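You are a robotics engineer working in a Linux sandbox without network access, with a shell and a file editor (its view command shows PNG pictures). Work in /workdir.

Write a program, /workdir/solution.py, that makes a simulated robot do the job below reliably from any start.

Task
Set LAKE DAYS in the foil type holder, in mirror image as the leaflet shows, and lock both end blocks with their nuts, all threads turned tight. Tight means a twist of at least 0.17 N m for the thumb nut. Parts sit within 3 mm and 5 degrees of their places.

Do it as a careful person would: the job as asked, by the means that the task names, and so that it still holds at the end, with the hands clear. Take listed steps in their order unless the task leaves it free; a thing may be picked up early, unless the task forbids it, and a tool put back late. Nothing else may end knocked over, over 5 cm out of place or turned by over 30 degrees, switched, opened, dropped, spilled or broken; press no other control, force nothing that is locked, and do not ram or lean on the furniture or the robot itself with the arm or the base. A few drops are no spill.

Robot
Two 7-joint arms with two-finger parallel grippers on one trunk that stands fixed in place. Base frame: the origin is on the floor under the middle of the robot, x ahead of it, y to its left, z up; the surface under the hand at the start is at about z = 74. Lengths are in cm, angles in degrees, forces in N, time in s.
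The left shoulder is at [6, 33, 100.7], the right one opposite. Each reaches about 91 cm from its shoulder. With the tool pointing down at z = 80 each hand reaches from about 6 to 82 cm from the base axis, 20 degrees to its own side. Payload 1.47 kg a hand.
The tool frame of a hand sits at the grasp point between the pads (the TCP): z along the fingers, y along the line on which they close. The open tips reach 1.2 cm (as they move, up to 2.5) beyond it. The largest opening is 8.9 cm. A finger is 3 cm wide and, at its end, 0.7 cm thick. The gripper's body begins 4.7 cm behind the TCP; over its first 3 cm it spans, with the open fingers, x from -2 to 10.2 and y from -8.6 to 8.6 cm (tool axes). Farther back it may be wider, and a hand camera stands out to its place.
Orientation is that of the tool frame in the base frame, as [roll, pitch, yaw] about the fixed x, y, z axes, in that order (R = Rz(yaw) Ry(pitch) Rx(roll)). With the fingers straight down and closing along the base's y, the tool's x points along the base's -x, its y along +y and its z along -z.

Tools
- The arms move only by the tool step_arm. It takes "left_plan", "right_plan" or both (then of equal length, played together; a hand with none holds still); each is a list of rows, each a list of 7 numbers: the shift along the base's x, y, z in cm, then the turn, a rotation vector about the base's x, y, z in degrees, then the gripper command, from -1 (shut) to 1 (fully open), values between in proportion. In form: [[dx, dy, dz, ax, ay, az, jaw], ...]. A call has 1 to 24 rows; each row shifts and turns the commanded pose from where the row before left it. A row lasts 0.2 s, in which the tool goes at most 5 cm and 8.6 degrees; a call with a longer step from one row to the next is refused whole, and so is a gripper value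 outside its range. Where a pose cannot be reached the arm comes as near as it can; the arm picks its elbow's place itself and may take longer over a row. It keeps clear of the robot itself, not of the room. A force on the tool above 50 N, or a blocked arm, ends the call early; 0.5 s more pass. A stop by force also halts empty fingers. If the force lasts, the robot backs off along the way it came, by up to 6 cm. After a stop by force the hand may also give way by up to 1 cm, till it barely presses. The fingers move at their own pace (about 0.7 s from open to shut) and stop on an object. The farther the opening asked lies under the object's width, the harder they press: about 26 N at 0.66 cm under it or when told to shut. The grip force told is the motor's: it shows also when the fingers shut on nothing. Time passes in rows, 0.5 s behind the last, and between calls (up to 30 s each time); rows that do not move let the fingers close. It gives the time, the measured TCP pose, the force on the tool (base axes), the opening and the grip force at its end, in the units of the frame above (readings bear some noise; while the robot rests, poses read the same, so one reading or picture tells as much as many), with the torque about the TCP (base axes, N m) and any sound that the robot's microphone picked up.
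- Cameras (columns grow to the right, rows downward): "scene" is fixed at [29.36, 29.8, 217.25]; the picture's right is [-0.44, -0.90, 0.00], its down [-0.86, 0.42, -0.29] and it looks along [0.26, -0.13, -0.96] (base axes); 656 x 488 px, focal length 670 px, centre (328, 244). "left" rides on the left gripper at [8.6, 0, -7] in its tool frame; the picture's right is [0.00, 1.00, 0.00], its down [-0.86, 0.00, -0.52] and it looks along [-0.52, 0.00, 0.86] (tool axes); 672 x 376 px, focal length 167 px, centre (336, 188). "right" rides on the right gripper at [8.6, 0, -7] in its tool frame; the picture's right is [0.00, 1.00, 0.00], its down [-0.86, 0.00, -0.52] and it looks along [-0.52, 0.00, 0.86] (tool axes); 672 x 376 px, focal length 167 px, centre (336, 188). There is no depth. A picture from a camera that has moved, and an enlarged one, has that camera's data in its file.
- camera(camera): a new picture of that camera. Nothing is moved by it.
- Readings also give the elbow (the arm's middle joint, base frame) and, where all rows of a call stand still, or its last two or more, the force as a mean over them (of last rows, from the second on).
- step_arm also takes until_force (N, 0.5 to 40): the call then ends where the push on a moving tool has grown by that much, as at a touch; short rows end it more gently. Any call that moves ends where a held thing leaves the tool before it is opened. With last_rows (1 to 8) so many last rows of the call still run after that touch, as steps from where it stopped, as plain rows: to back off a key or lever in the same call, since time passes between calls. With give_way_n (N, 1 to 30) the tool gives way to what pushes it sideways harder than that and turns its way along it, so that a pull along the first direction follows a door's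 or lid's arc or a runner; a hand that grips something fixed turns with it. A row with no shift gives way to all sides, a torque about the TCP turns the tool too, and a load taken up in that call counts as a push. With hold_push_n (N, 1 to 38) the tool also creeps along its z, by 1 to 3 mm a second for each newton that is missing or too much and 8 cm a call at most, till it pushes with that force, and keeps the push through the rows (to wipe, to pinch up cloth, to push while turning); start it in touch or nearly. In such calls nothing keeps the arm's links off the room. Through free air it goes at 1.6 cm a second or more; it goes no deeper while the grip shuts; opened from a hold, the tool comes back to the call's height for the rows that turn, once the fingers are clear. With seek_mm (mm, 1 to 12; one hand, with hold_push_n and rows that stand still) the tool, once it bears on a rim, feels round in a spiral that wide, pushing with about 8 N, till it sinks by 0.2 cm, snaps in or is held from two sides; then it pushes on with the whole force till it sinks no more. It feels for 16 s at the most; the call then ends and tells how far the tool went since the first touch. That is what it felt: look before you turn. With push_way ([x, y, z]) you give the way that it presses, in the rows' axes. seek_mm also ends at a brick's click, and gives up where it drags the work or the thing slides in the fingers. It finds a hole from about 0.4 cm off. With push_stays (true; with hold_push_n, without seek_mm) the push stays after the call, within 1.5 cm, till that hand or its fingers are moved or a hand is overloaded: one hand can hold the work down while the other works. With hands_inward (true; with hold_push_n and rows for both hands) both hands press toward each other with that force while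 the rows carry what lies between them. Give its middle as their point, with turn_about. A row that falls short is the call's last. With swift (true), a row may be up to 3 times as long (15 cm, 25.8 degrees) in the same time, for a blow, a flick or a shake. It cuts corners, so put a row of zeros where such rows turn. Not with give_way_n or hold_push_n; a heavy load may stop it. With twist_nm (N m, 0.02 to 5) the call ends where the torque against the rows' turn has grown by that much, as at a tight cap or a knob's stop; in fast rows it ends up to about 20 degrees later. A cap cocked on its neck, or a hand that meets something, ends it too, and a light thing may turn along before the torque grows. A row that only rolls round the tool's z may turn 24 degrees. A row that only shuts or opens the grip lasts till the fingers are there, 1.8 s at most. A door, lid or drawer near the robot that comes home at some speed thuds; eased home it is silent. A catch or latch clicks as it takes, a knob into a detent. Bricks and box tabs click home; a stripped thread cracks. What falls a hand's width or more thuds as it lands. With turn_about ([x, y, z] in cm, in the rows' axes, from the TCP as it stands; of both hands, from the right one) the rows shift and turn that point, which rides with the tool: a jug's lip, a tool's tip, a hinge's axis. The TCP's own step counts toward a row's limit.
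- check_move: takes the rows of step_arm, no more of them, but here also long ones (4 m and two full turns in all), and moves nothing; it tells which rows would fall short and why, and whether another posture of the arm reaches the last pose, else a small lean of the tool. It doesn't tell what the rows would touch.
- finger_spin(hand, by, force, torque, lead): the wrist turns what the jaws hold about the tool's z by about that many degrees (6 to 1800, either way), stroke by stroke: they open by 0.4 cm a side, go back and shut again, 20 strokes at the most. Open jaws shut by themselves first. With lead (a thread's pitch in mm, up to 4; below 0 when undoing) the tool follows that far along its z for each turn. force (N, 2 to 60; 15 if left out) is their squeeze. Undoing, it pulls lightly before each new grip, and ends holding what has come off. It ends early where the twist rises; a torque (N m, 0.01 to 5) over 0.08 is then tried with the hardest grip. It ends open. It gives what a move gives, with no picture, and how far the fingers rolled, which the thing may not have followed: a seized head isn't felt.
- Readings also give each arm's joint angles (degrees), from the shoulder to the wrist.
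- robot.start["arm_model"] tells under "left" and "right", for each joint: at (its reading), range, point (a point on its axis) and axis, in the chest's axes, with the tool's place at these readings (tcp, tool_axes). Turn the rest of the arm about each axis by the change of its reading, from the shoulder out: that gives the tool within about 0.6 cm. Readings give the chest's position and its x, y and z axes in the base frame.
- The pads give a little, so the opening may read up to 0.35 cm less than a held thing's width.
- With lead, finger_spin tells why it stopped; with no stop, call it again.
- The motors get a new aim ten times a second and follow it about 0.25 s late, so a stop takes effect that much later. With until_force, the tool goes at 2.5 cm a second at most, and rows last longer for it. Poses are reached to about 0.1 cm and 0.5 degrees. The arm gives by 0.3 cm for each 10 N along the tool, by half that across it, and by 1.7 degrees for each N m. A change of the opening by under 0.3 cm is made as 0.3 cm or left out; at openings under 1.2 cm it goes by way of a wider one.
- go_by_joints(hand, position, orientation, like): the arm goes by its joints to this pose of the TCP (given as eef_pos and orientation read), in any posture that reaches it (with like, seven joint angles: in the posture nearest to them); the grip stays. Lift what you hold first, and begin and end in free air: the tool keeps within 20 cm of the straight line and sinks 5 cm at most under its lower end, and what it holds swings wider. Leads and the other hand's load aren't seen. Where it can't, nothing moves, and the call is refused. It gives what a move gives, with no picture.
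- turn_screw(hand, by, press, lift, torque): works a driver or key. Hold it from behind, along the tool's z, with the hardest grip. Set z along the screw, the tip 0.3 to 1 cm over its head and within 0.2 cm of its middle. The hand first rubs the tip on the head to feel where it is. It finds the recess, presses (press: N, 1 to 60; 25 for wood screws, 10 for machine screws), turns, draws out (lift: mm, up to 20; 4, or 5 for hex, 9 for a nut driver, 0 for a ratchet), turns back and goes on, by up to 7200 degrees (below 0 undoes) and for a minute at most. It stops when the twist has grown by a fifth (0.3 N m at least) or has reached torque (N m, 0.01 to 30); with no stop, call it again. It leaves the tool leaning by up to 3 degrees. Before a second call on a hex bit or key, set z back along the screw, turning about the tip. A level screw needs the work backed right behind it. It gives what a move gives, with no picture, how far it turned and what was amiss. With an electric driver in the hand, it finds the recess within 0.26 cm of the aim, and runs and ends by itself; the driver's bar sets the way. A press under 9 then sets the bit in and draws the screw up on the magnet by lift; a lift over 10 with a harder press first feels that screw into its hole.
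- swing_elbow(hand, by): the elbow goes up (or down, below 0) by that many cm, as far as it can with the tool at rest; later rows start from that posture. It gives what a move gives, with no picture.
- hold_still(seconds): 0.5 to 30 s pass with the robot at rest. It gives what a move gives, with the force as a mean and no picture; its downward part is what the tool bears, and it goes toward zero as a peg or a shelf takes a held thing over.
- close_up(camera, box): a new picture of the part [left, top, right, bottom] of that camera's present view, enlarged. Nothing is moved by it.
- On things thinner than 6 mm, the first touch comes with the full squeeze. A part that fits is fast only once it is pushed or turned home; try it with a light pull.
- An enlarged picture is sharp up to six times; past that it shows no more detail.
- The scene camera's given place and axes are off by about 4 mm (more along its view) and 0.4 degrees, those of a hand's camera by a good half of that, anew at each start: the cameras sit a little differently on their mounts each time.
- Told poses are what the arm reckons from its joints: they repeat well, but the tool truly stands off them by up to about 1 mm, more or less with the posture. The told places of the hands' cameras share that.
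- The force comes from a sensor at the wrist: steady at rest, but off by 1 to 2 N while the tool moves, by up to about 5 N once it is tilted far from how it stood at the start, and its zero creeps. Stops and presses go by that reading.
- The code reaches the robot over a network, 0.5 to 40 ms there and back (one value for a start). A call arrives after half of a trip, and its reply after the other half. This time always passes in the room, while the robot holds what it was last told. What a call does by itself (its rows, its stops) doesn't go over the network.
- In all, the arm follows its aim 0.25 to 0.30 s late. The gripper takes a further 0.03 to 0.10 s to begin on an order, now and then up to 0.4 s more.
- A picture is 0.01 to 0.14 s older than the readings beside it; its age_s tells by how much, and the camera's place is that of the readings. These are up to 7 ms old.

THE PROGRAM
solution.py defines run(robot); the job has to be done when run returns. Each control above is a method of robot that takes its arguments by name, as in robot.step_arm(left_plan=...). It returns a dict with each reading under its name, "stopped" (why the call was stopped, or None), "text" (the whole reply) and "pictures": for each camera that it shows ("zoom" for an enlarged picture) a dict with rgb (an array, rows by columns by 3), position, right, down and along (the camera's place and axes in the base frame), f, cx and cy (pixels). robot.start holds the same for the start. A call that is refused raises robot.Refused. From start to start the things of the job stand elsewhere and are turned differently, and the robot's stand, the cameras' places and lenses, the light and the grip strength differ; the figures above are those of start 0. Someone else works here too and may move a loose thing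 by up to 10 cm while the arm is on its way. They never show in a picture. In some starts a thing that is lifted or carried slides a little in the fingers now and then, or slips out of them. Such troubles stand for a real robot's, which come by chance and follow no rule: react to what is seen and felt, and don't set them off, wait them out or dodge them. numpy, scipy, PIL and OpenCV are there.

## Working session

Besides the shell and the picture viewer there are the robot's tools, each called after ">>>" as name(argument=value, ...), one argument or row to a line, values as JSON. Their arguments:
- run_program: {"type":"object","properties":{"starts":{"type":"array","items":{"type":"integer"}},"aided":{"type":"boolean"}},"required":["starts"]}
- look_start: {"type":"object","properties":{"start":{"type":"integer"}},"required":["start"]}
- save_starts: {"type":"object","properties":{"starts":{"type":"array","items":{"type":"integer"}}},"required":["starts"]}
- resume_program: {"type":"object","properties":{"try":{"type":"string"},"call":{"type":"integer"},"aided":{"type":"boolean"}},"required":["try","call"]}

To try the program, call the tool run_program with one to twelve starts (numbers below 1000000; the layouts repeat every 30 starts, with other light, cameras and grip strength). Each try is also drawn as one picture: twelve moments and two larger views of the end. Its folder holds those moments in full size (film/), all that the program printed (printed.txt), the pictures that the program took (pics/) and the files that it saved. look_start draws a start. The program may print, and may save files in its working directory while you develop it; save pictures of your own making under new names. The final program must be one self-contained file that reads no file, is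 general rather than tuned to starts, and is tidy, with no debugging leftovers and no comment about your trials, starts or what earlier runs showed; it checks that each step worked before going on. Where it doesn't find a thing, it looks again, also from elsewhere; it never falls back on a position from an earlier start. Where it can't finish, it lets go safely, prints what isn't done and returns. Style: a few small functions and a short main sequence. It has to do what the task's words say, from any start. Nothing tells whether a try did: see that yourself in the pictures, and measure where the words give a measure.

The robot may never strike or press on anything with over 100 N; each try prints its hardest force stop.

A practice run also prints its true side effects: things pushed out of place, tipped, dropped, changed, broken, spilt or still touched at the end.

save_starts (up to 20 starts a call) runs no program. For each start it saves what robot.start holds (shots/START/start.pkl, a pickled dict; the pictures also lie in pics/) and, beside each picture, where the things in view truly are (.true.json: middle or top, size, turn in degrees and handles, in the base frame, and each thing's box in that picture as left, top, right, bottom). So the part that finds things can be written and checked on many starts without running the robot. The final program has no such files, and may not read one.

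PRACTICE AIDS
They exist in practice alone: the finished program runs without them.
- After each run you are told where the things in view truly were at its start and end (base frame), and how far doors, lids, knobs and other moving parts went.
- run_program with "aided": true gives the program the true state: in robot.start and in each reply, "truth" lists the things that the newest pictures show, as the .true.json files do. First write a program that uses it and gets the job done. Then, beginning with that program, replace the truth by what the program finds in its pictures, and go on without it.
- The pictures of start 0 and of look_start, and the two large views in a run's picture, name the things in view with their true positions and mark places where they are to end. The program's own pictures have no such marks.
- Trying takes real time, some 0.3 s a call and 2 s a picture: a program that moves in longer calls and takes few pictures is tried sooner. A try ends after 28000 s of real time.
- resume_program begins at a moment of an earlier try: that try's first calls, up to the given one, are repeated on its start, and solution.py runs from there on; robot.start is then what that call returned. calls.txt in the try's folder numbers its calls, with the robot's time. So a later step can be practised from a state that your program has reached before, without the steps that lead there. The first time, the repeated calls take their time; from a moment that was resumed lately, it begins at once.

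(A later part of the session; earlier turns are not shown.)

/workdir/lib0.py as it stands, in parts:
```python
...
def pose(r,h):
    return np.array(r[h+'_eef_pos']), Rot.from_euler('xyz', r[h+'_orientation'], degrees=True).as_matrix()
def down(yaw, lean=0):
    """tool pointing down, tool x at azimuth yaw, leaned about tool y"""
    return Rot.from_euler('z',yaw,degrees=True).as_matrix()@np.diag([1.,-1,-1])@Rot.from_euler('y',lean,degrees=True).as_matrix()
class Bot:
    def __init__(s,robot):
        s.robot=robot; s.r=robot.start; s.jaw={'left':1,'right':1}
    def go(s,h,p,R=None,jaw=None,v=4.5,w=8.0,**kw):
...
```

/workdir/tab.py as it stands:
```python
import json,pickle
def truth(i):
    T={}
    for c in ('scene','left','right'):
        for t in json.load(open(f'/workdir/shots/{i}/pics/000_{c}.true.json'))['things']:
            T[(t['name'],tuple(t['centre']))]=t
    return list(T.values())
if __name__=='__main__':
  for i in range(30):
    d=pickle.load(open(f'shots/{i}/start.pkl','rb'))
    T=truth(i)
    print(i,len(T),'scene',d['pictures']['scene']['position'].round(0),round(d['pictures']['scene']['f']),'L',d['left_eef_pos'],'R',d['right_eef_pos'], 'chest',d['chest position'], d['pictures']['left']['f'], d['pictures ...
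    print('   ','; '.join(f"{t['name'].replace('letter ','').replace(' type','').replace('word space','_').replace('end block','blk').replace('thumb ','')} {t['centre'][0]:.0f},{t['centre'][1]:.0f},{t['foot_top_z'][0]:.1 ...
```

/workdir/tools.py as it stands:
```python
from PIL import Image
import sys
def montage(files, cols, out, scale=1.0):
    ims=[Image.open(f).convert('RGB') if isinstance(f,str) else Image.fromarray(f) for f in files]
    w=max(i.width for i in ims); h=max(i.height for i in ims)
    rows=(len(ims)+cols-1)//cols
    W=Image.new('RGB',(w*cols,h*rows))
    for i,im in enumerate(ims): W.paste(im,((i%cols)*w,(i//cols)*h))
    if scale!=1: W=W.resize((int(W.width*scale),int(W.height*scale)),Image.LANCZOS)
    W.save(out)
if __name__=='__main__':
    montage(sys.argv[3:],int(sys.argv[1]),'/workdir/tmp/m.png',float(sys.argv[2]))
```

View /workdir/tmp/m.png

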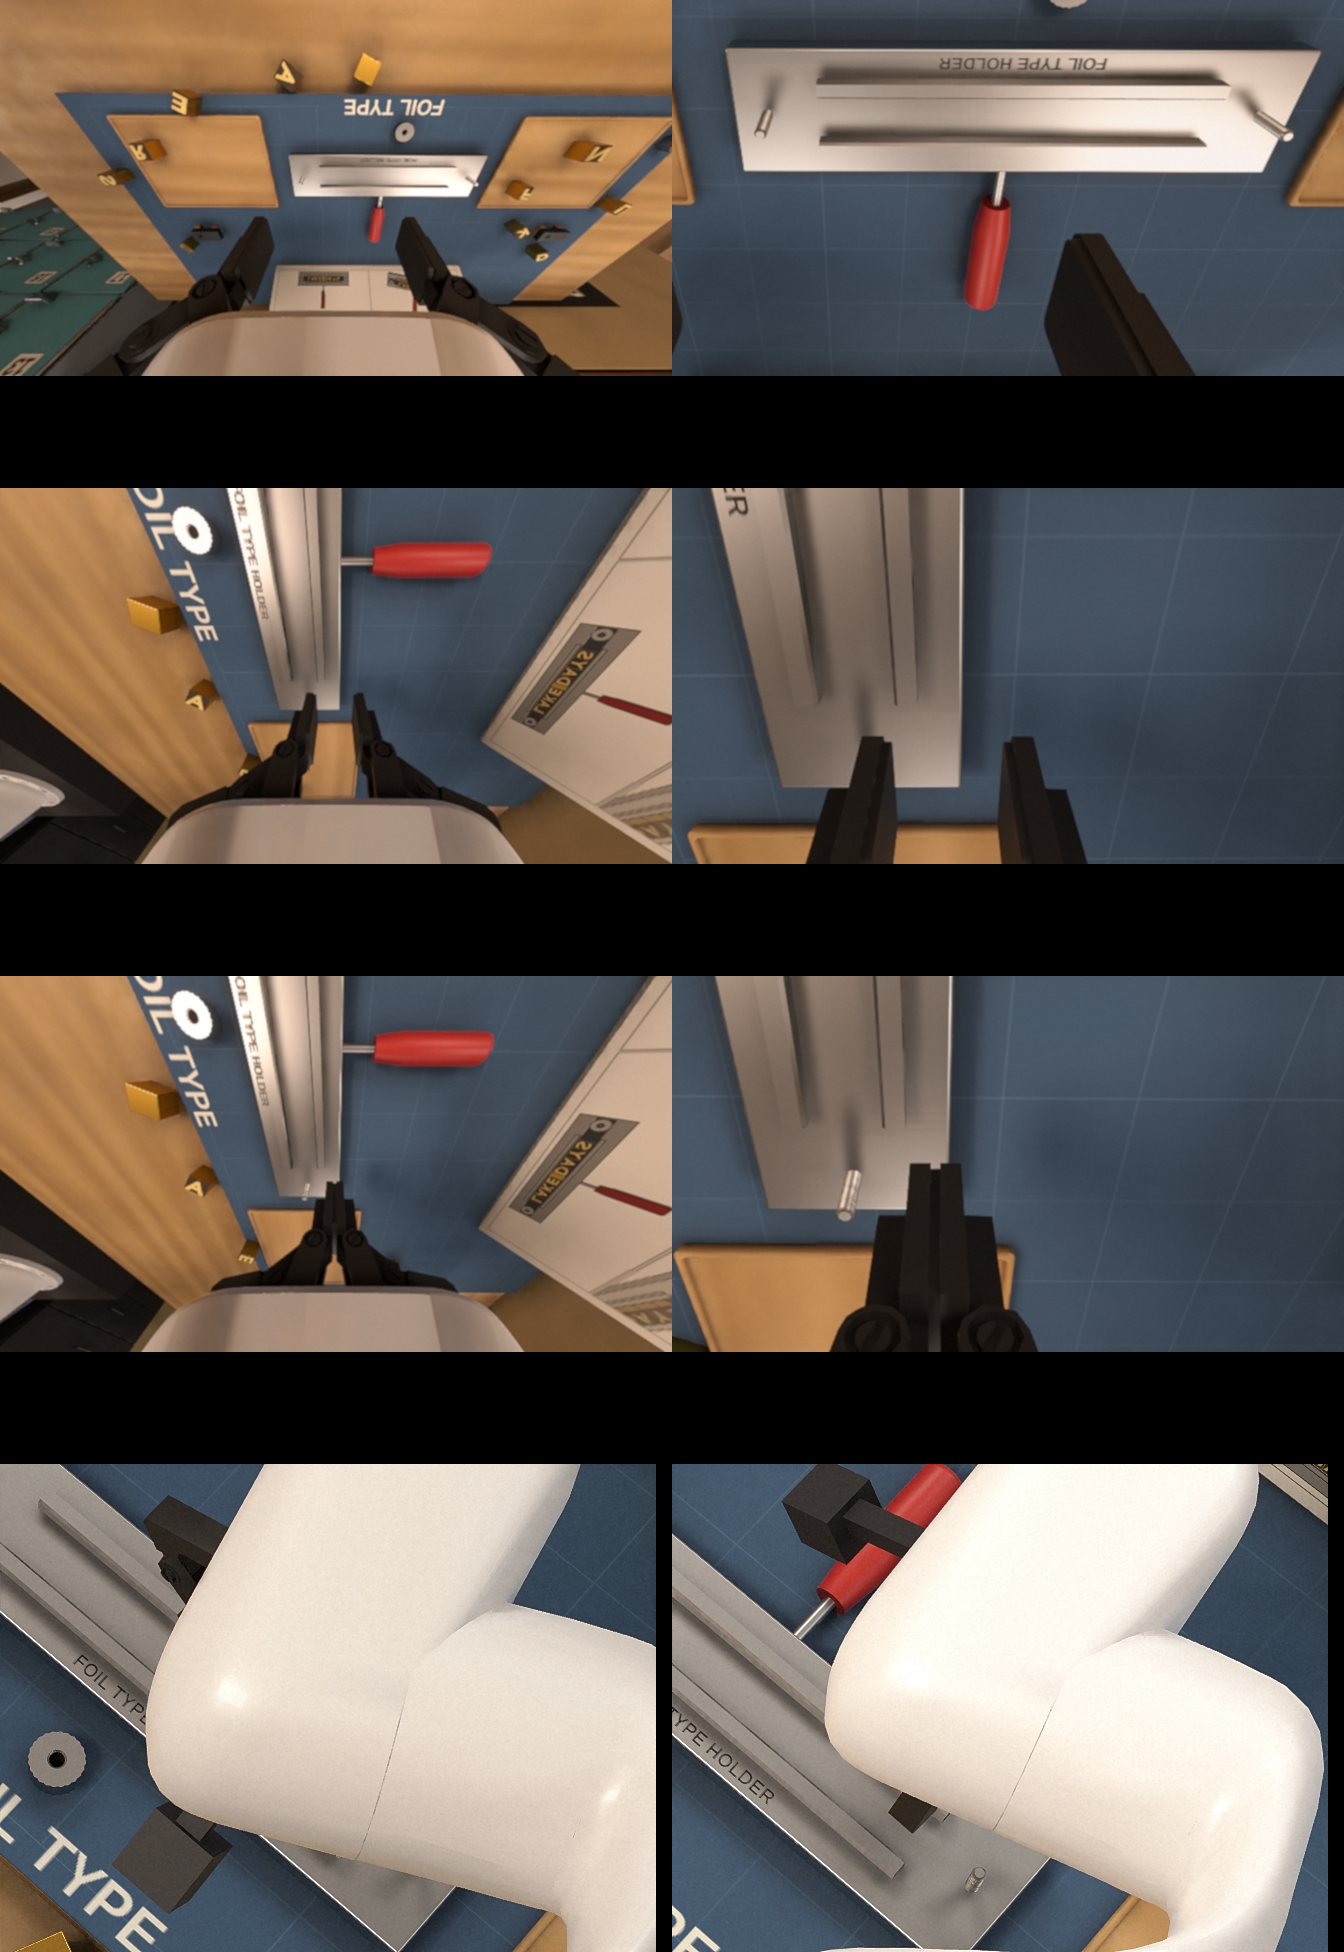

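```bash
cd /workdir
cat >> lib0.py <<'EOF'
    def view(s,h,target,az,elev,dist,lean=0,jaw=None):
        """camera at azimuth az / elevation from target; tool x points along az"""
        R=down(az,lean); t=np.array(target,float)
        c=t+dist*np.array([np.cos(np.radians(az))*np.cos(np.radians(elev)),np.sin(np.radians(az))*np.cos(np.radians(elev)),np.sin(np.radians(elev))])
        return s.go(h,c-R@np.array([8.6,0,-7]),R,jaw)
    def z2(s,cam,p,z):
        P,R=pose(s.r,cam); c=P+R@np.array([8.6,0,-7]); d=R.T@(np.array(p)-c)
        al=np.array([-0.5168,0,0.8561]); dn=np.array([-0.8561,0,-0.5168])
        u=336+167.1*d[1]/(d@al); v=188+167.1*(d@dn)/(d@al); W,H=672,376
        u=np.clip(u,W/z/2,W-W/z/2); v=np.clip(v,H/z/2,H-H/z/2)
        r=s.robot.close_up(camera=cam,box=[int(u-W/z/2),int(v-H/z/2),int(u+W/z/2),int(v+H/z/2)])
        pic=r['pictures']['zoom']; pic=dict(pic,hand=cam,tcp=P,R=R,gap=s.r[cam+'_finger_gap'],target=np.array(p),joints=s.r[cam+'_joint angles'])
        s.pics=getattr(s,'pics',[])+[pic]
        return pic
    def save(s,name='pics.pkl'):
        pickle.dump(s.pics,open(name,'wb'))
EOF
cat lib0.py > solution.py; cat >> solution.py <<'EOF'
def run(robot):
    b=Bot(robot)
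    h='right'
    tip=lambda: pose(b.r,h)[0]+pose(b.r,h)[1]@np.array([0,0,2.])
    b.go('left',[35,45,105])
    # gripper seen by itself
    b.go(h,[55,-15,92],down(180))
    for j in (1,0.5,0,-0.45,-0.7,-1):
        b.go(h,[55,-15,92],down(180),jaw=j); b.r=robot.hold_still(seconds=1)
        b.z2(h,tip(),3.5 if j>0 else 6)
    H=np.array([65,3.5,76.7])
    b.go(h,[60,0,90],down(180),jaw=1)
    b.z2(h,H,2.5); b.z2(h,H+[0,-12,0],6); b.z2(h,H+[0,12,0],6)
    S=H+[0,-11,0]
    for az,el in ((180,40),(180,80),(135,50),(90,80),(90,45),(0,80),(-90,45)):
        b.view(h,S,az,el,17 if el<60 else 15, lean=0)
        b.z2(h,S,6); b.z2(h,S,2.5)
    for az,el in ((-90,45),(-130,45)):
        b.view(h,[77.5,-28.4,76.5],az,el,17); b.z2(h,[77.5,-28.4,76.5],6); b.z2(h,[80.7,-33.4,76.2],6)
    b.view(h,[65,-37.6,77],-130,70,15); b.z2(h,[65.2,-37.6,77],6); b.z2(h,[60.8,-29.8,77],6)
    b.go(h,[50,-15,92],down(-30)); b.go(h,[50,-5,92],down(90))
    b.view(h,[58.4,5.2,76],120,40,17);b.z2(h,[58.4,5.2,76],6);b.z2(h,[51.5,-.4,75.2],6);b.z2(h,[52.2,-9.6,75.2],6)
    # gripper seen by the other hand
    b.go(h,[50,-3,86],down(180),jaw=-0.45)
    b.go('left',[50,25,100],down(180))
    b.go('left',[50,25,88],down(180))
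    b.z2('left',[48,-3,90],2.5)
    b.go(h,[50,-3,86],down(90),jaw=-0.45)
    b.z2('left',[50,0,90],2.5)
    b.save()
EOF
```

```text
(no output)
```

>>> run_program(
  starts=[1],
)

```text
start 1: the program ran to its end; ended at 61 s after 66 calls; force stops 0; side effects: none; picture: runs/005_start1/film.png
truly, at the start (base frame, cm): letter l type middle [70.4, 43.4, 76.4], turned -110.0 degrees; letter a type middle [52.2, -9.6, 75.2], turned -38.0 degrees; letter k type middle [75.9, 30.0, 76.4], turned 135.0 degrees; letter e type middle [55.0, -22.2, 76.4], turned 60.0 degrees; word space middle [80.7, -33.4, 76.2], turned -65.0 degrees; letter d type middle [82.6, 38.0, 76.4], turned -66.0 degrees; letter a type middle [55.0, 43.1, 76.4], turned 170.0 degrees; letter y type middle [51.5, -0.4, 75.2], turned 156.0 degrees; letter s type middle [65.2, -37.6, 76.4], turned 1.0 degrees; end block middle [77.5, -28.4, 76.5], turned -90.0 degrees; end block middle [77.5, 37.6, 76.5], turned -90.0 degrees; thumb nut middle [58.4, 5.2, 75.8], turned -10.0 degrees; thumb nut middle [59.9, 44.0, 75.8], turned -112.0 degrees; letter n type middle [60.8, 31.0, 76.8], turned -90.0 degrees; letter f type middle [67.2, 25.2, 76.8], turned -90.0 degrees; type holder middle [70.1, 3.5, 77.0], turned -90.0 degrees
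truly, at the end (base frame, cm): letter l type middle [70.4, 43.4, 76.4], turned -110.0 degrees; letter a type middle [52.2, -9.6, 75.2], turned -38.0 degrees; letter k type middle [75.9, 30.0, 76.4], turned 135.0 degrees; letter e type middle [55.0, -22.2, 76.4], turned 60.0 degrees; word space middle [80.7, -33.4, 76.2], turned -65.0 degrees; letter d type middle [82.6, 38.0, 76.4], turned -66.0 degrees; letter a type middle [55.0, 43.1, 76.4], turned 170.0 degrees; letter y type middle [51.5, -0.4, 75.2], turned 156.0 degrees; letter s type middle [65.2, -37.6, 76.4], turned 1.0 degrees; end block middle [77.5, -28.4, 76.5], turned -90.0 degrees; end block middle [77.5, 37.6, 76.5], turned -90.0 degrees; thumb nut middle [58.4, 5.2, 75.8], turned -10.0 degrees; thumb nut middle [59.9, 44.0, 75.8], turned -112.0 degrees; letter n type middle [60.8, 31.0, 76.8], turned -90.0 degrees; type holder middle [70.1, 3.5, 77.0], turned -90.0 degrees; letter f type middle [67.2, 25.2, 76.8], turned -90.0 degrees
F [0.1, 0.4, 0.0] gap 8.88 None
step right 3 rt 1.69 clock 24.6 [70.97, -7.44, 84.42] [179.9, -0.2, 179.9] [22.3, 56.4, -1.7, 51.9, 1.6, 71.8, -159.1] F [-0.2, 0.2, -0.3] gap 8.88 None
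step right 6 rt 3.15 clock 27.2 [63.34, -5.95, 82.74] [-179.9, 0.3, 135.3] [33.6, 40.7, -11.1, 83.0, 8.3, 57.1, -114.7] F [-0.2, 0.2, -0.5] gap 8.88 None
step right 6 rt 2.33 clock 29.1 [64.99, -13.53, 84.46] [-179.9, 0.2, 89.8] [34.5, 38.3, -21.3, 86.1, 15.1, 58.6, -80.4] F [-0.2, -0.4, -0.5] gap 8.88 None
step right 3 rt 1.53 clock 30.3 [65.11, -4.15, 81.79] [179.7, 0.0, 90.1] [38.1, 47.4, -17.8, 74.5, 14.9, 60.1, -71.8] F [-0.1, -0.3, 0.0] gap 8.88 None
step right 12 rt 3.59 clock 33.4 [58.92, -7.43, 84.39] [-179.8, -0.1, -0.2] [56.9, 35.9, -38.1, 96.4, 25.9, 56.6, 9.8] F [0.3, 0.5, -0.5] gap 8.88 None
step right 12 rt 3.57 clock 36.4 [65.01, -10.93, 81.71] [-180.0, -0.1, -89.9] [55.1, 52.7, -50.2, 82.4, 42.4, 64.9, 87.7] F [-0.6, 0.4, -0.5] gap 8.88 None
step right 6 rt 3.31 clock 39.0 [77.54, -31.74, 81.59] [179.9, -0.1, -90.0] [15.0, 72.0, -44.8, 37.3, 42.6, 80.7, 79.4] F [-0.2, -0.4, -0.5] gap 8.88 None
step right 6 rt 2.21 clock 40.8 [75.31, -31.09, 81.51] [-179.9, 0.2, -130.3] [24.5, 65.6, -49.4, 55.5, 45.8, 75.1, 114.4] F [-0.3, -0.3, -0.6] gap 8.88 None
step right 3 rt 2.26 clock 42.7 [67.21, -34.94, 84.11] [-179.8, -0.1, -129.6] [38.9, 50.9, -57.3, 87.2, 44.9, 67.0, 102.8] F [-0.3, 0.4, 0.1] gap 8.88 None
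step right 13 rt 4.58 clock 45.9 [50.1, -14.98, 92.04] [-179.9, -0.1, -29.8] [80.9, 7.9, -60.4, 120.1, 8.2, 56.1, 45.9] F [-0.3, 0.2, -0.3] gap 8.88 None
step right 15 rt 6.54 clock 50.2 [49.92, -5.02, 92.02] [179.7, 0.4, 89.8] [69.0, 15.3, -39.4, 109.7, 10.7, 58.7, -64.8] F [-0.4, 0.4, 0.2] gap 8.88 None
step right 5 rt 3.95 clock 52.6 [56.14, 9.02, 79.94] [179.9, -0.2, 120.0] [56.6, 49.5, -24.5, 76.2, 21.8, 58.8, -91.5] F [-0.4, 0.4, -0.4] gap 8.88 None
step right 8 rt 2.98 clock 54.8 [49.91, -2.92, 86.0] [179.9, 0.0, -180.0] [52.1, 19.8, -19.2, 111.2, 8.5, 50.3, -151.5] F [-0.4, 0.3, -0.4] gap 2.48 None
step left 6 rt 2.44 clock 56.5 [50.04, 24.96, 99.98] [179.7, -0.1, 179.9] [81.8, -14.0, -65.8, 116.9, -13.9, 69.6, -158.5] F [0.0, 0.6, 0.5] gap 8.88 None
step left 3 rt 1.89 clock 57.7 [49.99, 25.09, 88.06] [-179.7, 0.0, -179.8] [76.9, 5.8, -67.6, 129.5, 7.5, 48.5, -175.4] F [-0.1, 0.3, 0.2] gap 8.88 None
step right 12 rt 3.35 clock 60.6 [50.11, -3.06, 85.94] [-179.7, -0.2, 90.3] [63.2, 22.2, -31.9, 110.4, 15.2, 51.7, -66.7] F [-0.4, -0.2, 0.0] gap 2.48 None
```

```bash
cd /workdir; ls runs/005_start1; python3 - <<'EOF'
import pickle, numpy as np
from tools import montage
P=pickle.load(open('runs/005_start1/pics.pkl','rb'))
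for i,p in enumerate(P): print(i,p['gap'],round(p['f']),p['position'],p['tcp'], (p['R'].T@(p['position']-p['tcp'])).round(2))
montage([P[i]['rgb'] for i in (9,11,15,17,23,24,25,29)],2,'tmp/m.png')
montage([P[i]['rgb'] for i in (3,5,27,28,30,31,32,33)],2,'tmp/m1.png')
EOF
```

```text
calls.txt
film
film.png
pics
pics.pkl
printed.txt
solution.py
0 8.88 582 [ 46.43 -15.02  99.15] [ 54.97 -14.97  92.  ] [ 8.54 -0.04 -7.15]
1 6.67 582 [ 46.52 -15.05  99.05] [ 55.05 -15.02  91.9 ] [ 8.53 -0.09 -7.15]
2 4.49 997 [ 46.51 -15.12  99.12] [ 55.07 -15.04  92.  ] [ 8.56 -0.07 -7.12]
3 2.4 997 [ 46.43 -15.02  99.16] [ 55.   -14.97  92.  ] [ 8.57 -0.04 -7.16]
4 1.27 997 [ 46.43 -15.02  99.16] [ 55.   -14.97  92.  ] [ 8.57 -0.04 -7.16]
5 0.0 997 [ 46.37 -15.11  99.14] [ 54.91 -15.05  91.98] [ 8.54 -0.05 -7.16]
6 8.88 416 [ 5.157e+01 -2.000e-02  9.722e+01] [ 6.011e+01 -2.000e-02  9.011e+01] [ 8.55 -0.03 -7.1 ]
7 8.88 997 [ 5.156e+01 -2.000e-02  9.720e+01] [ 6.011e+01 -2.000e-02  9.011e+01] [ 8.56 -0.03 -7.08]
8 8.88 997 [ 5.153e+01 -1.000e-02  9.717e+01] [ 6.011e+01 -2.000e-02  9.011e+01] [ 8.59 -0.02 -7.05]
9 8.88 1002 [52.04 -7.46 87.72] [60.57 -7.41 80.6 ] [ 8.53 -0.05 -7.12]
10 8.88 417 [52.04 -7.46 87.72] [60.57 -7.41 80.6 ] [ 8.53 -0.05 -7.12]
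11 8.88 997 [62.42 -7.47 91.59] [70.97 -7.44 84.42] [ 8.57 -0.03 -7.14]
12 8.88 416 [62.43 -7.47 91.58] [70.97 -7.44 84.42] [ 8.56 -0.03 -7.13]
13 8.88 997 [5.727e+01 6.000e-02 8.982e+01] [63.34 -5.95 82.74] [ 8.5  -0.01 -7.12]
14 8.88 417 [5.727e+01 5.000e-02 8.982e+01] [63.34 -5.95 82.74] [ 8.5  -0.02 -7.12]
15 8.88 997 [65.05 -5.   91.56] [ 64.99 -13.53  84.46] [ 8.51  0.02 -7.13]
16 8.88 417 [65.05 -5.01 91.58] [ 64.99 -13.53  84.46] [ 8.5   0.02 -7.15]
17 8.88 997 [65.1  4.4 88.9] [65.11 -4.15 81.79] [ 8.55  0.04 -7.11]
18 8.88 419 [65.06  4.44 88.87] [65.11 -4.15 81.79] [ 8.59  0.   -7.08]
19 8.88 997 [67.47 -7.57 91.5 ] [58.92 -7.43 84.39] [ 8.56  0.09 -7.1 ]
20 8.88 417 [67.45 -7.61 91.46] [58.92 -7.43 84.39] [ 8.54  0.13 -7.06]
21 8.88 1002 [ 65.04 -19.55  88.87] [ 65.01 -10.93  81.71] [ 8.63 -0.01 -7.14]
22 8.88 417 [ 65.04 -19.58  88.89] [ 65.01 -10.93  81.71] [ 8.66 -0.01 -7.16]
23 8.88 997 [ 77.53 -40.34  88.72] [ 77.54 -31.74  81.59] [ 8.61  0.02 -7.11]
24 8.88 997 [ 77.51 -40.33  88.71] [ 77.54 -31.74  81.59] [ 8.6   0.04 -7.1 ]
25 8.88 1002 [ 69.78 -37.67  88.62] [ 75.31 -31.09  81.51] [ 8.57 -0.05 -7.14]
26 8.88 997 [ 69.79 -37.63  88.61] [ 75.31 -31.09  81.51] [ 8.53 -0.03 -7.13]
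27 8.88 997 [ 61.78 -41.56  91.26] [ 67.21 -34.94  84.11] [ 8.57 -0.06 -7.13]
28 8.88 997 [ 61.78 -41.56  91.26] [ 67.21 -34.94  84.11] [ 8.57 -0.06 -7.13]
29 8.88 1002 [51.86 16.38 87.08] [56.14  9.02 79.94] [ 8.54 -0.01 -7.11]
30 8.88 1002 [51.86 16.38 87.08] [56.14  9.02 79.94] [ 8.54 -0.01 -7.11]
31 8.88 1002 [51.86 16.38 87.08] [56.14  9.02 79.94] [ 8.54 -0.01 -7.11]
32 8.88 419 [41.4  25.11 95.13] [49.99 25.09 88.06] [ 8.59  0.01 -7.07]
33 8.88 419 [41.36 25.1  95.02] [49.99 25.05 87.97] [ 8.61  0.03 -7.08]
```

View /workdir/tmp/m.png

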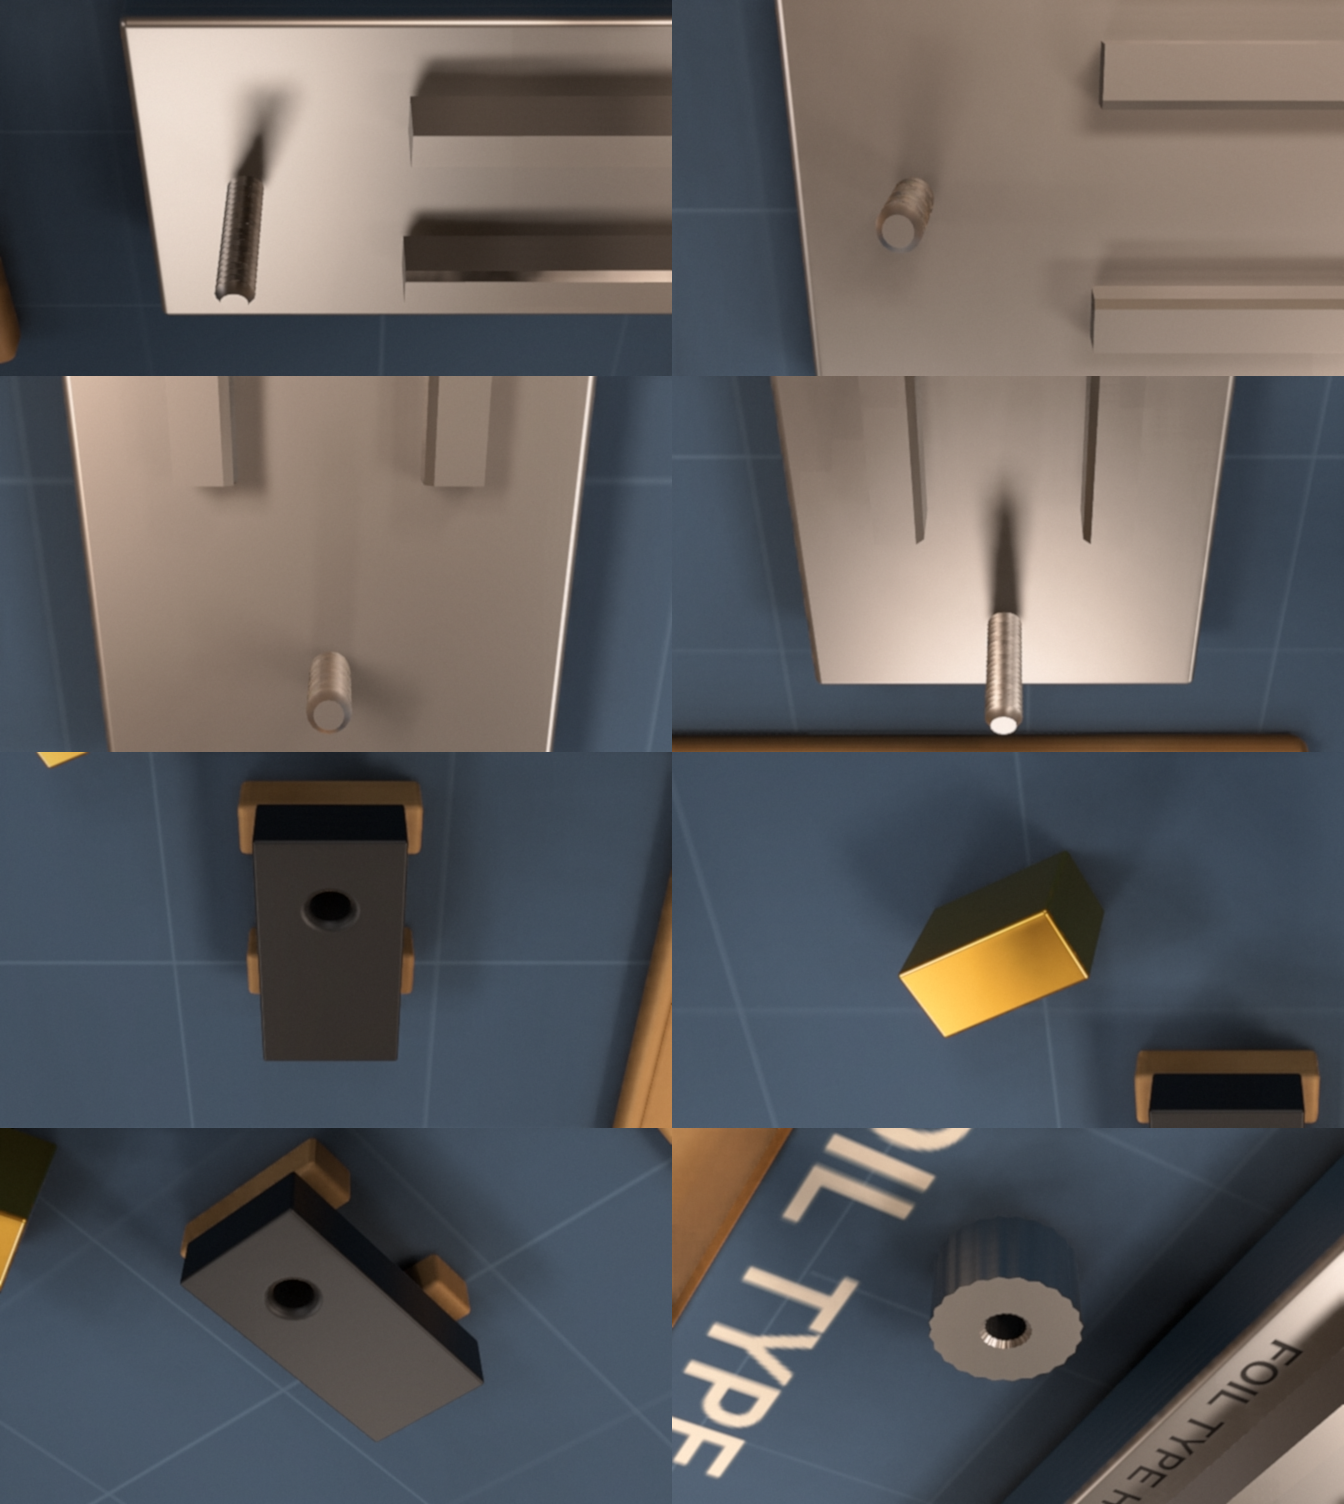

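View /workdir/tmp/m1.png

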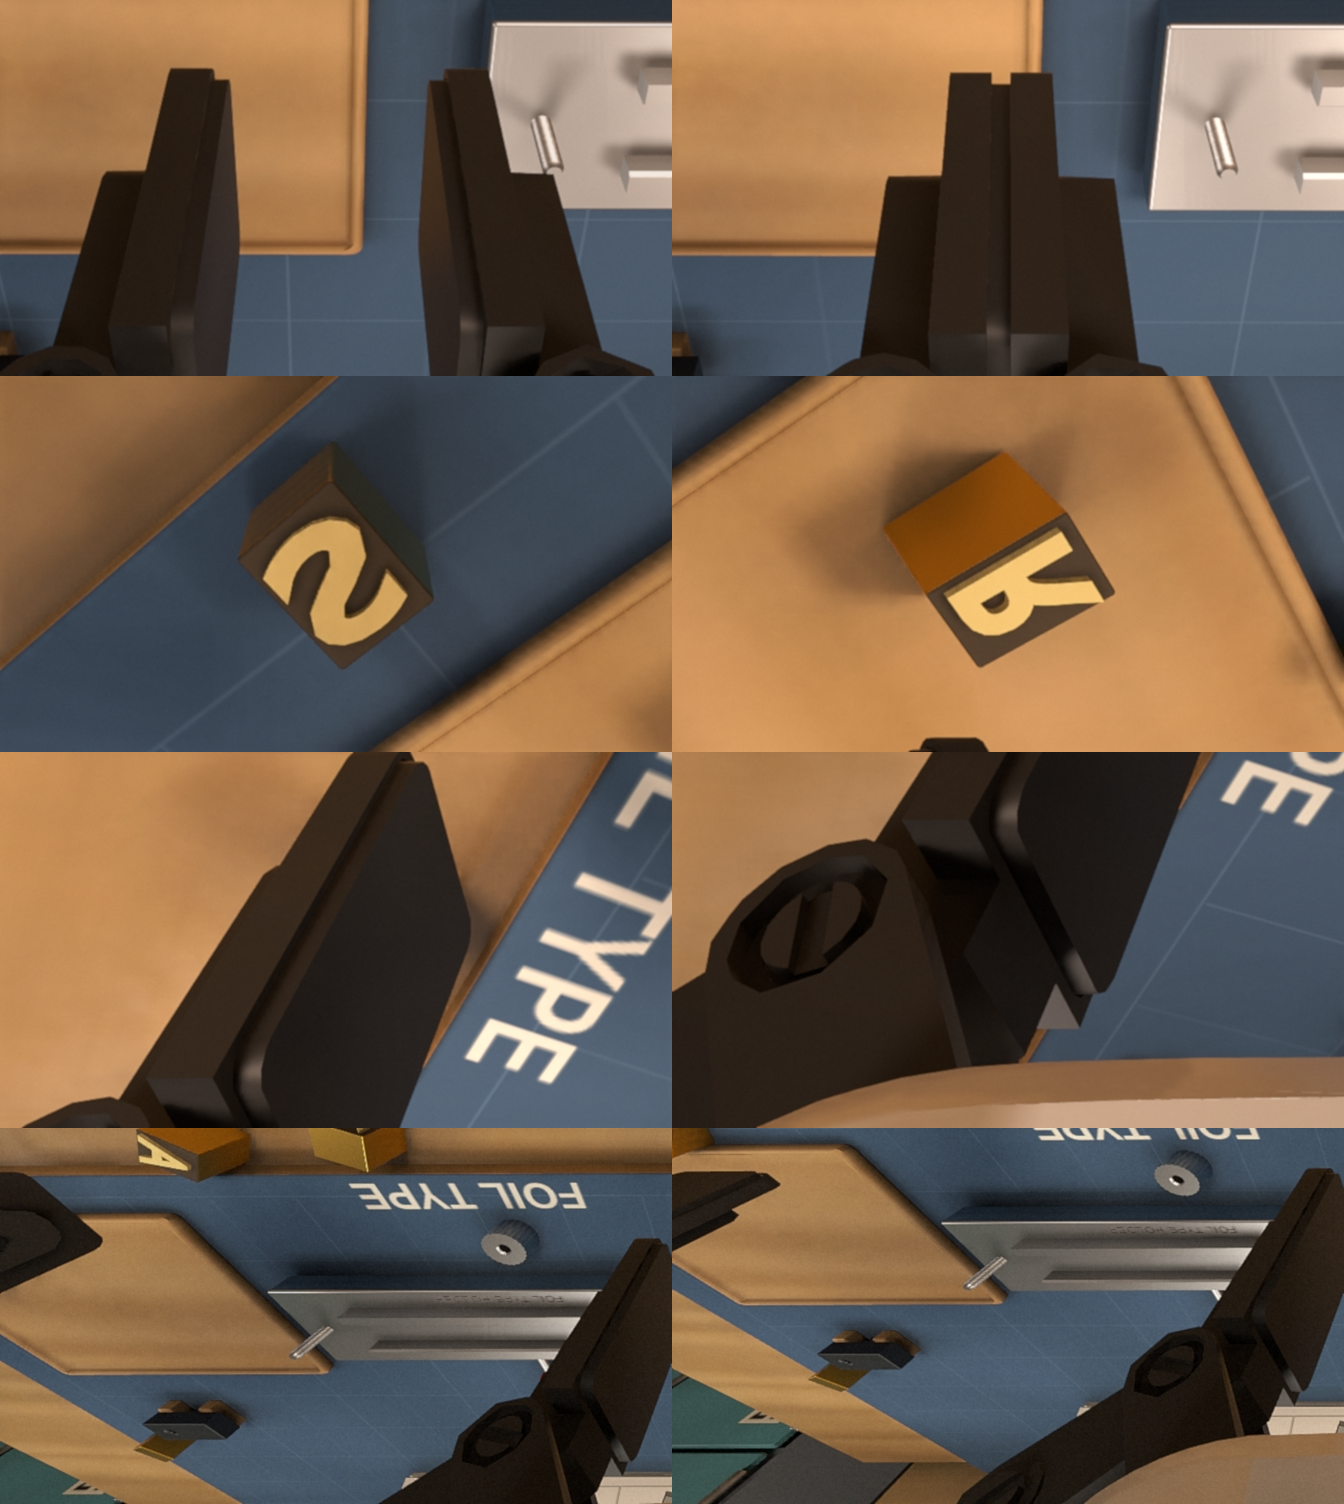

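```bash
cd /workdir; python3 - <<'EOF'
import pickle, numpy as np
from scipy.spatial.transform import Rotation as Rot
for i in range(0,30,5):
    d=pickle.load(open(f'shots/{i}/start.pkl','rb'))
    for h in ('left','right'):
        p=d['pictures'][h]; R=Rot.from_euler('xyz',d[h+'_orientation'],degrees=True).as_matrix()
        print(i,h,(R.T@(p['position']-d[h+'_eef_pos'])).round(2),(R.T@p['along']).round(4),(R.T@p['right']).round(4))
EOF
sed -i "s/            print('step',h,n.*/            if s.verbose: print(h[0],'t',s.r['clock'],s.r[h+'_eef_pos'],s.r[h+'_orientation'],'F',s.r[h+'_ft_force'],'gap',s.r[h+'_finger_gap'],s.r['stopped'])/; s/s.robot=robot; s.r=robot.start;/s.robot=robot; s.verbose=False; s.r=robot.start;/" lib0.py
cat lib0.py > solution.py; cat >> solution.py <<'EOF'
def run(robot):
    b=Bot(robot)
    H=np.array([65,3.5,76.5])
    def still(t=1.0): b.r=robot.hold_still(seconds=t)
    b.go('left',[35,45,105])
    for h,sg in (('right',1),('left',-1)):
        tip=lambda: pose(b.r,h)[0]+pose(b.r,h)[1]@np.array([0,0,2.])
        b.go(h,[35,-sg*15,92],down(180))
        for j in (1,0.5,0,-0.45,-1):
            b.go(h,[35,-sg*15,92],down(180),jaw=j); still()
            b.z2(h,tip(),3 if j>0 else 5)
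        b.go(h,[60,H[1]-sg*3,91],down(180),jaw=1); still()
        b.z2(h,H,2.5)
        S=H+[0,-sg*11,0]
        for az,el,lean in ((180,50,0),(180,85,0),(135,60,0),(90,80,0),(90,55,0),(90,35,25),(90,110,-20),(45,60,0),(0,80,0),(-45,70,0),(-90,55,0),(-90,100,-20)):
            b.view(h,S,az*sg,el,18, lean=lean); still()
            b.z2(h,S,5); b.z2(h,S,2.2)
        b.go(h,[50,-sg*15,92],down(0)); b.go(h,[50,-sg*15,92],down(sg*90)); b.go(h,[35,-sg*40,100],down(sg*130))
    b.save()
    h='right'; b.verbose=True
    b.go(h,[60,-5,86],down(90),jaw=-1)
    for x,y,z in ((58.5,-6,75.2),(65,0,76.6),(66.6,0,77.3)):
        b.go(h,[x,y,83],down(90)); b.go(h,[x,y,z+3.4]); still()
        b.go(h,[x,y,z+1.9],v=0.08,until_force=3); print(b.r['text'][:150]); still(); print('  settled',b.r[h+'_eef_pos'],b.r[h+'_ft_force'])
        b.go(h,[x,y,83])
    for j in (-0.45,0.3,1):
        b.go(h,[45,-20,83],down(90),jaw=j); b.go(h,[45,-20,77.3]); still()
        b.go(h,[45,-20,75.9 if j<0 else 74.9],v=0.11,until_force=3); still(); print('  settled',b.r[h+'_eef_pos'],b.r[h+'_ft_force'],b.r[h+'_finger_gap'])
        b.go(h,[45,-20,83])
    b.go(h,[65,-13,83],down(180),jaw=-1); b.go(h,[65,-13,78.2]); still()
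    b.go(h,[65,-10.5,78.2],v=0.11,until_force=15); still(); print('  settled',b.r[h+'_eef_pos'],b.r[h+'_ft_force'])
    b.go(h,[65,-13,78.2]); b.go(h,[65,-13,90])
EOF
```

```text
0 left [ 8.54  0.03 -7.09] [-5.165e-01 -8.000e-04  8.563e-01] [1.e-04 1.e+00 9.e-04]
0 right [ 8.61 -0.01 -7.12] [-0.5168 -0.0012  0.8561] [-9.e-04  1.e+00  8.e-04]
5 left [ 8.51  0.04 -7.07] [-0.5167 -0.      0.8561] [-1.e-03  1.e+00 -7.e-04]
5 right [ 8.64 -0.02 -7.11] [-5.172e-01  3.000e-04  8.559e-01] [-9.e-04  1.e+00 -9.e-04]
10 left [ 8.62  0.01 -7.08] [-0.5181  0.001   0.8553] [-4.0e-04  1.0e+00 -1.4e-03]
10 right [ 8.52 -0.03 -7.11] [-5.182e-01  5.000e-04  8.552e-01] [ 1.e-04  1.e+00 -6.e-04]
15 left [ 8.54 -0.   -7.04] [-0.5176  0.0009  0.8556] [-0.001   1.     -0.0015]
15 right [ 8.57  0.02 -7.11] [-0.5186  0.0009  0.8551] [-5.0e-04  1.0e+00 -1.3e-03]
20 left [ 8.55 -0.05 -7.07] [-0.517  -0.0016  0.8561] [-8.0e-04  1.0e+00  1.3e-03]
20 right [ 8.56  0.04 -7.11] [-0.5166 -0.0009  0.8563] [5.0e-04 1.0e+00 1.3e-03]
25 left [ 8.55  0.01 -7.09] [-0.5163 -0.0016  0.8564] [-0.001   1.      0.0012]
25 right [ 8.62 -0.06 -7.13] [-0.5171 -0.002   0.8559] [-0.0019  1.      0.0012]
```

>>> run_program(
  starts=[1],
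)

```text
start 1: the program ran to its end; ended at 212 s after 185 calls; force stops 0; side effects: none; picture: runs/006_start1/film.png
truly, at the start (base frame, cm): letter l type middle [70.4, 43.4, 76.4], turned -110.0 degrees; letter a type middle [52.2, -9.6, 75.2], turned -38.0 degrees; letter k type middle [75.9, 30.0, 76.4], turned 135.0 degrees; letter e type middle [55.0, -22.2, 76.4], turned 60.0 degrees; word space middle [80.7, -33.4, 76.2], turned -65.0 degrees; letter d type middle [82.6, 38.0, 76.4], turned -66.0 degrees; letter a type middle [55.0, 43.1, 76.4], turned 170.0 degrees; letter y type middle [51.5, -0.4, 75.2], turned 156.0 degrees; letter s type middle [65.2, -37.6, 76.4], turned 1.0 degrees; end block middle [77.5, -28.4, 76.5], turned -90.0 degrees; end block middle [77.5, 37.6, 76.5], turned -90.0 degrees; thumb nut middle [58.4, 5.2, 75.8], turned -10.0 degrees; thumb nut middle [59.9, 44.0, 75.8], turned -112.0 degrees; letter n type middle [60.8, 31.0, 76.8], turned -90.0 degrees; letter f type middle [67.2, 25.2, 76.8], turned -90.0 degrees; type holder middle [70.1, 3.5, 77.0], turned -90.0 degrees
truly, at the end (base frame, cm): letter l type middle [70.4, 43.4, 76.4], turned -110.0 degrees; letter a type middle [52.2, -9.6, 75.2], turned -38.0 degrees; letter k type middle [75.9, 30.0, 76.4], turned 135.0 degrees; letter e type middle [55.0, -22.2, 76.4], turned 60.0 degrees; word space middle [80.7, -33.4, 76.2], turned -65.0 degrees; letter d type middle [82.6, 38.0, 76.4], turned -66.0 degrees; letter a type middle [55.0, 43.1, 76.4], turned 170.0 degrees; letter y type middle [51.5, -0.4, 75.2], turned 156.0 degrees; letter s type middle [65.2, -37.6, 76.4], turned 1.0 degrees; end block middle [77.5, -28.4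, 76.5], turned -90.0 degrees; end block middle [77.5, 37.6, 76.5], turned -90.0 degrees; thumb nut middle [58.4, 5.2, 75.8], turned -10.0 degrees; thumb nut middle [59.9, 44.0, 75.8], turned -112.0 degrees; type holder middle [70.1, 3.5, 77.0], turned -90.0 degrees; letter r type middle [60.8, -29.8, 76.8], turned -90.0 degrees; blue job board middle [80.5, 3.5, 75.0], turned -90.0 degrees
_ft_force: [0.0, 0.2, 0.1]
left_torque: [-0.03, 0.0, -0
  settled [66.63, 0.01, 80.03] [-0.3, 0.3, -0.3]
r t 167.8 [66.59, 0.02, 83.04] [179.9, 0.0, 90.3] F [-0.2, 0.3, 0.2] gap 0.0 None
r t 170.5 [45.05, -19.99, 82.88] [-180.0, 0.1, 89.8] F [-0.2, 0.3, -0.2] gap 2.4 None
r t 171.6 [45.08, -20.01, 77.33] [-180.0, 0.1, 89.8] F [-0.1, 0.0, 0.1] gap 2.4 None
r t 175.7 [44.96, -20.01, 76.51] [-180.0, 0.1, 89.8] F [-0.2, 0.3, 0.0] gap 2.4 stopped in row 10 (right hand): the force on the tool changed by as much as was asked; the commanded pose now lies on the row's line, as far along as the tool got
  settled [44.97, -20.01, 76.51] [-0.3, 0.3, -0.1] 2.4
r t 178.9 [44.98, -20.06, 82.94] [-180.0, 0.1, 89.8] F [-0.3, 0.3, -0.5] gap 2.4 None
r t 179.7 [44.97, -19.92, 82.97] [-180.0, 0.1, 90.3] F [-0.1, 0.1, -0.5] gap 5.8 None
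r t 180.6 [45.06, -20.11, 77.3] [-180.0, 0.1, 90.3] F [0.2, -0.4, 0.2] gap 5.8 None
r t 185.3 [45.05, -20.07, 76.14] [-180.0, 0.1, 90.3] F [-0.5, 0.0, 0.3] gap 5.8 stopped in row 13 (right hand): the force on the tool changed by as much as was asked; the commanded pose now lies on the row's line, as far along as the tool got
  settled [45.05, -20.07, 76.14] [-0.4, 0.1, 0.1] 5.8
r t 187.8 [44.92, -19.96, 82.97] [179.9, 0.1, 90.4] F [-0.3, 0.2, 0.0] gap 5.8 None
r t 188.5 [45.08, -19.97, 83.05] [-179.7, -0.3, 89.8] F [-0.4, 0.2, -0.1] gap 8.88 None
r t 189.4 [45.03, -20.06, 77.23] [-179.6, -0.2, 89.8] F [-0.3, 0.6, -0.2] gap 8.88 None
r t 195.8 [45.01, -20.01, 75.24] [-179.8, -0.2, 89.9] F [-0.7, -0.2, 1.4] gap 8.88 stopped in row 21 (right hand): the force on the tool changed by as much as was asked; the commanded pose now lies on the row's line, as far along as the tool got
  settled [45.02, -20.01, 75.24] [-0.6, -0.2, 1.4] 8.88
r t 198.2 [44.93, -20.01, 82.94] [-179.8, -0.3, 89.9] F [-0.1, 0.3, -0.3] gap 8.88 None
r t 201.3 [65.03, -13.07, 83.09] [179.8, 0.2, 179.8] F [-0.2, -0.1, -0.4] gap 0.0 None
r t 202.3 [64.99, -12.97, 78.22] [179.9, 0.1, 179.9] F [-0.4, 0.1, 0.4] gap 0.0 None
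r t 208.8 [64.96, -11.86, 78.21] [-179.7, 0.1, 179.4] F [-0.8, -1.5, 0.0] gap 0.0 stopped in row 23 (right hand): the force on the tool changed by as much as was asked; the commanded pose now lies on the row's line, as far along as the tool got
  settled [64.97, -11.86, 78.21] [-0.5, -0.4, -0.2]
r t 211.2 [64.99, -12.94, 78.22] [-179.7, 0.1, 179.9] F [0.2, 0.3, 0.0] gap 0.0 None
r t 212.4 [64.93, -13.08, 89.87] [-179.9, 0.2, 179.9] F [-0.2, 0.4, -0.8] gap 0.0 None
```

```bash
cd /workdir; grep -E "settled|stopped" runs/006_start1/printed.txt | cut -c1-130 | head -8; python3 - <<'EOF'
import pickle, numpy as np
from scipy.spatial.transform import Rotation as Rot
from tools import montage
P=pickle.load(open('runs/006_start1/pics.pkl','rb'))
np.set_printoptions(suppress=True,precision=3,linewidth=200)
for i,p in enumerate(P[:20]): 
    A=np.array([p['right'],p['down'],p['along']])
    print(i,p['gap'],round(p['f']),p['position'],p['tcp'], (p['R'].T@(p['position']-p['tcp'])).round(2), Rot.from_matrix(A@p['R']).as_euler('xyz',degrees=True))
print(len(P))
EOF
```

```text
r t 147.3 [58.49, -6.03, 77.66] [179.9, -0.2, 89.8] F [-0.1, 0.0, 0.4] gap 0.0 stopped in row 16 (right hand): the force on the to
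  settled [58.49, -6.03, 77.66] [-0.3, -0.1, 0.0]
r t 157.0 [65.06, -0.01, 79.25] [-179.9, 0.1, 89.7] F [-0.5, -0.3, 0.3] gap 0.0 stopped in row 13 (right hand): the force on the t
  settled [65.08, -0.01, 79.25] [-0.6, -0.2, 0.2]
r t 165.4 [66.62, 0.01, 80.03] [180.0, 0.0, 90.3] F [-0.4, 0.1, 0.2] gap 0.0 stopped in row 12 (right hand): the force on the tool
  settled [66.63, 0.01, 80.03] [-0.3, 0.3, -0.3]
r t 175.7 [44.96, -20.01, 76.51] [-180.0, 0.1, 89.8] F [-0.2, 0.3, 0.0] gap 2.4 stopped in row 10 (right hand): the force on the t
  settled [44.97, -20.01, 76.51] [-0.3, 0.3, -0.1] 2.4
0 8.88 501 [ 26.46 -14.99  99.24] [ 35.01 -14.93  92.1 ] [ 8.55 -0.05 -7.14] [  0.072  31.223 -89.944]
1 6.67 501 [ 26.55 -15.02  99.15] [ 35.08 -14.99  91.99] [ 8.53 -0.09 -7.16] [  0.055  31.237 -89.925]
2 4.39 832 [ 26.48 -15.16  99.14] [ 35.03 -15.07  92.  ] [ 8.55 -0.08 -7.14] [  0.064  31.223 -89.933]
3 2.4 832 [ 26.41 -15.06  99.12] [ 34.96 -15.01  92.  ] [ 8.55 -0.04 -7.12] [  0.065  31.225 -89.942]
4 0.0 832 [ 26.41 -15.06  99.12] [ 34.96 -15.01  92.  ] [ 8.55 -0.04 -7.12] [  0.062  31.223 -89.944]
5 8.88 416 [51.48  0.48 98.15] [60.01  0.56 91.  ] [ 8.56 -0.08 -7.12] [  0.098  31.218 -89.875]
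6 8.88 838 [53.47 -7.58 90.4 ] [62.02 -7.56 83.3 ] [ 8.52 -0.04 -7.13] [  0.087  31.205 -89.927]
7 8.88 367 [53.47 -7.58 90.39] [62.02 -7.56 83.3 ] [ 8.52 -0.04 -7.12] [  0.084  31.205 -89.927]
8 8.88 832 [63.55 -7.51 94.56] [72.09 -7.49 87.43] [ 8.55 -0.06 -7.11] [  0.047  31.239 -89.948]
9 8.88 367 [63.55 -7.51 94.56] [72.09 -7.49 87.43] [ 8.55 -0.06 -7.11] [  0.047  31.239 -89.948]
10 8.88 832 [58.63 -1.16 92.19] [64.67 -7.17 85.07] [ 8.51 -0.   -7.13] [  0.106  31.17  -89.943]
11 8.88 367 [58.63 -1.16 92.19] [64.67 -7.17 85.07] [ 8.51 -0.   -7.13] [  0.106  31.17  -89.943]
12 8.88 832 [64.99 -4.45 94.28] [ 65.02 -12.95  87.18] [ 8.5   0.01 -7.1 ] [  0.095  31.172 -89.99 ]
13 8.88 367 [64.99 -4.45 94.28] [ 65.02 -12.95  87.18] [ 8.5   0.01 -7.1 ] [  0.095  31.172 -89.99 ]
14 8.88 838 [65.05  2.63 91.42] [64.98 -5.86 84.25] [ 8.5   0.   -7.16] [  0.166  31.069 -89.879]
15 8.88 367 [65.05  2.63 91.42] [64.98 -5.86 84.25] [ 8.5   0.   -7.16] [  0.166  31.069 -89.879]
16 8.96 827 [65.18  6.84 87.25] [65.21  2.1  77.13] [ 8.56  0.03 -7.18] [  0.137  31.141 -89.855]
17 8.96 367 [65.18  6.84 87.25] [65.21  2.1  77.13] [ 8.56  0.03 -7.18] [  0.137  31.141 -89.855]
18 8.88 838 [ 64.83 -13.3   93.31] [ 64.78 -23.71  89.49] [ 8.5   0.04 -7.12] [  0.108  31.138 -89.989]
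19 8.88 367 [ 64.83 -13.3   93.31] [ 64.78 -23.71  89.49] [ 8.5   0.04 -7.12] [  0.108  31.138 -89.992]
60
```

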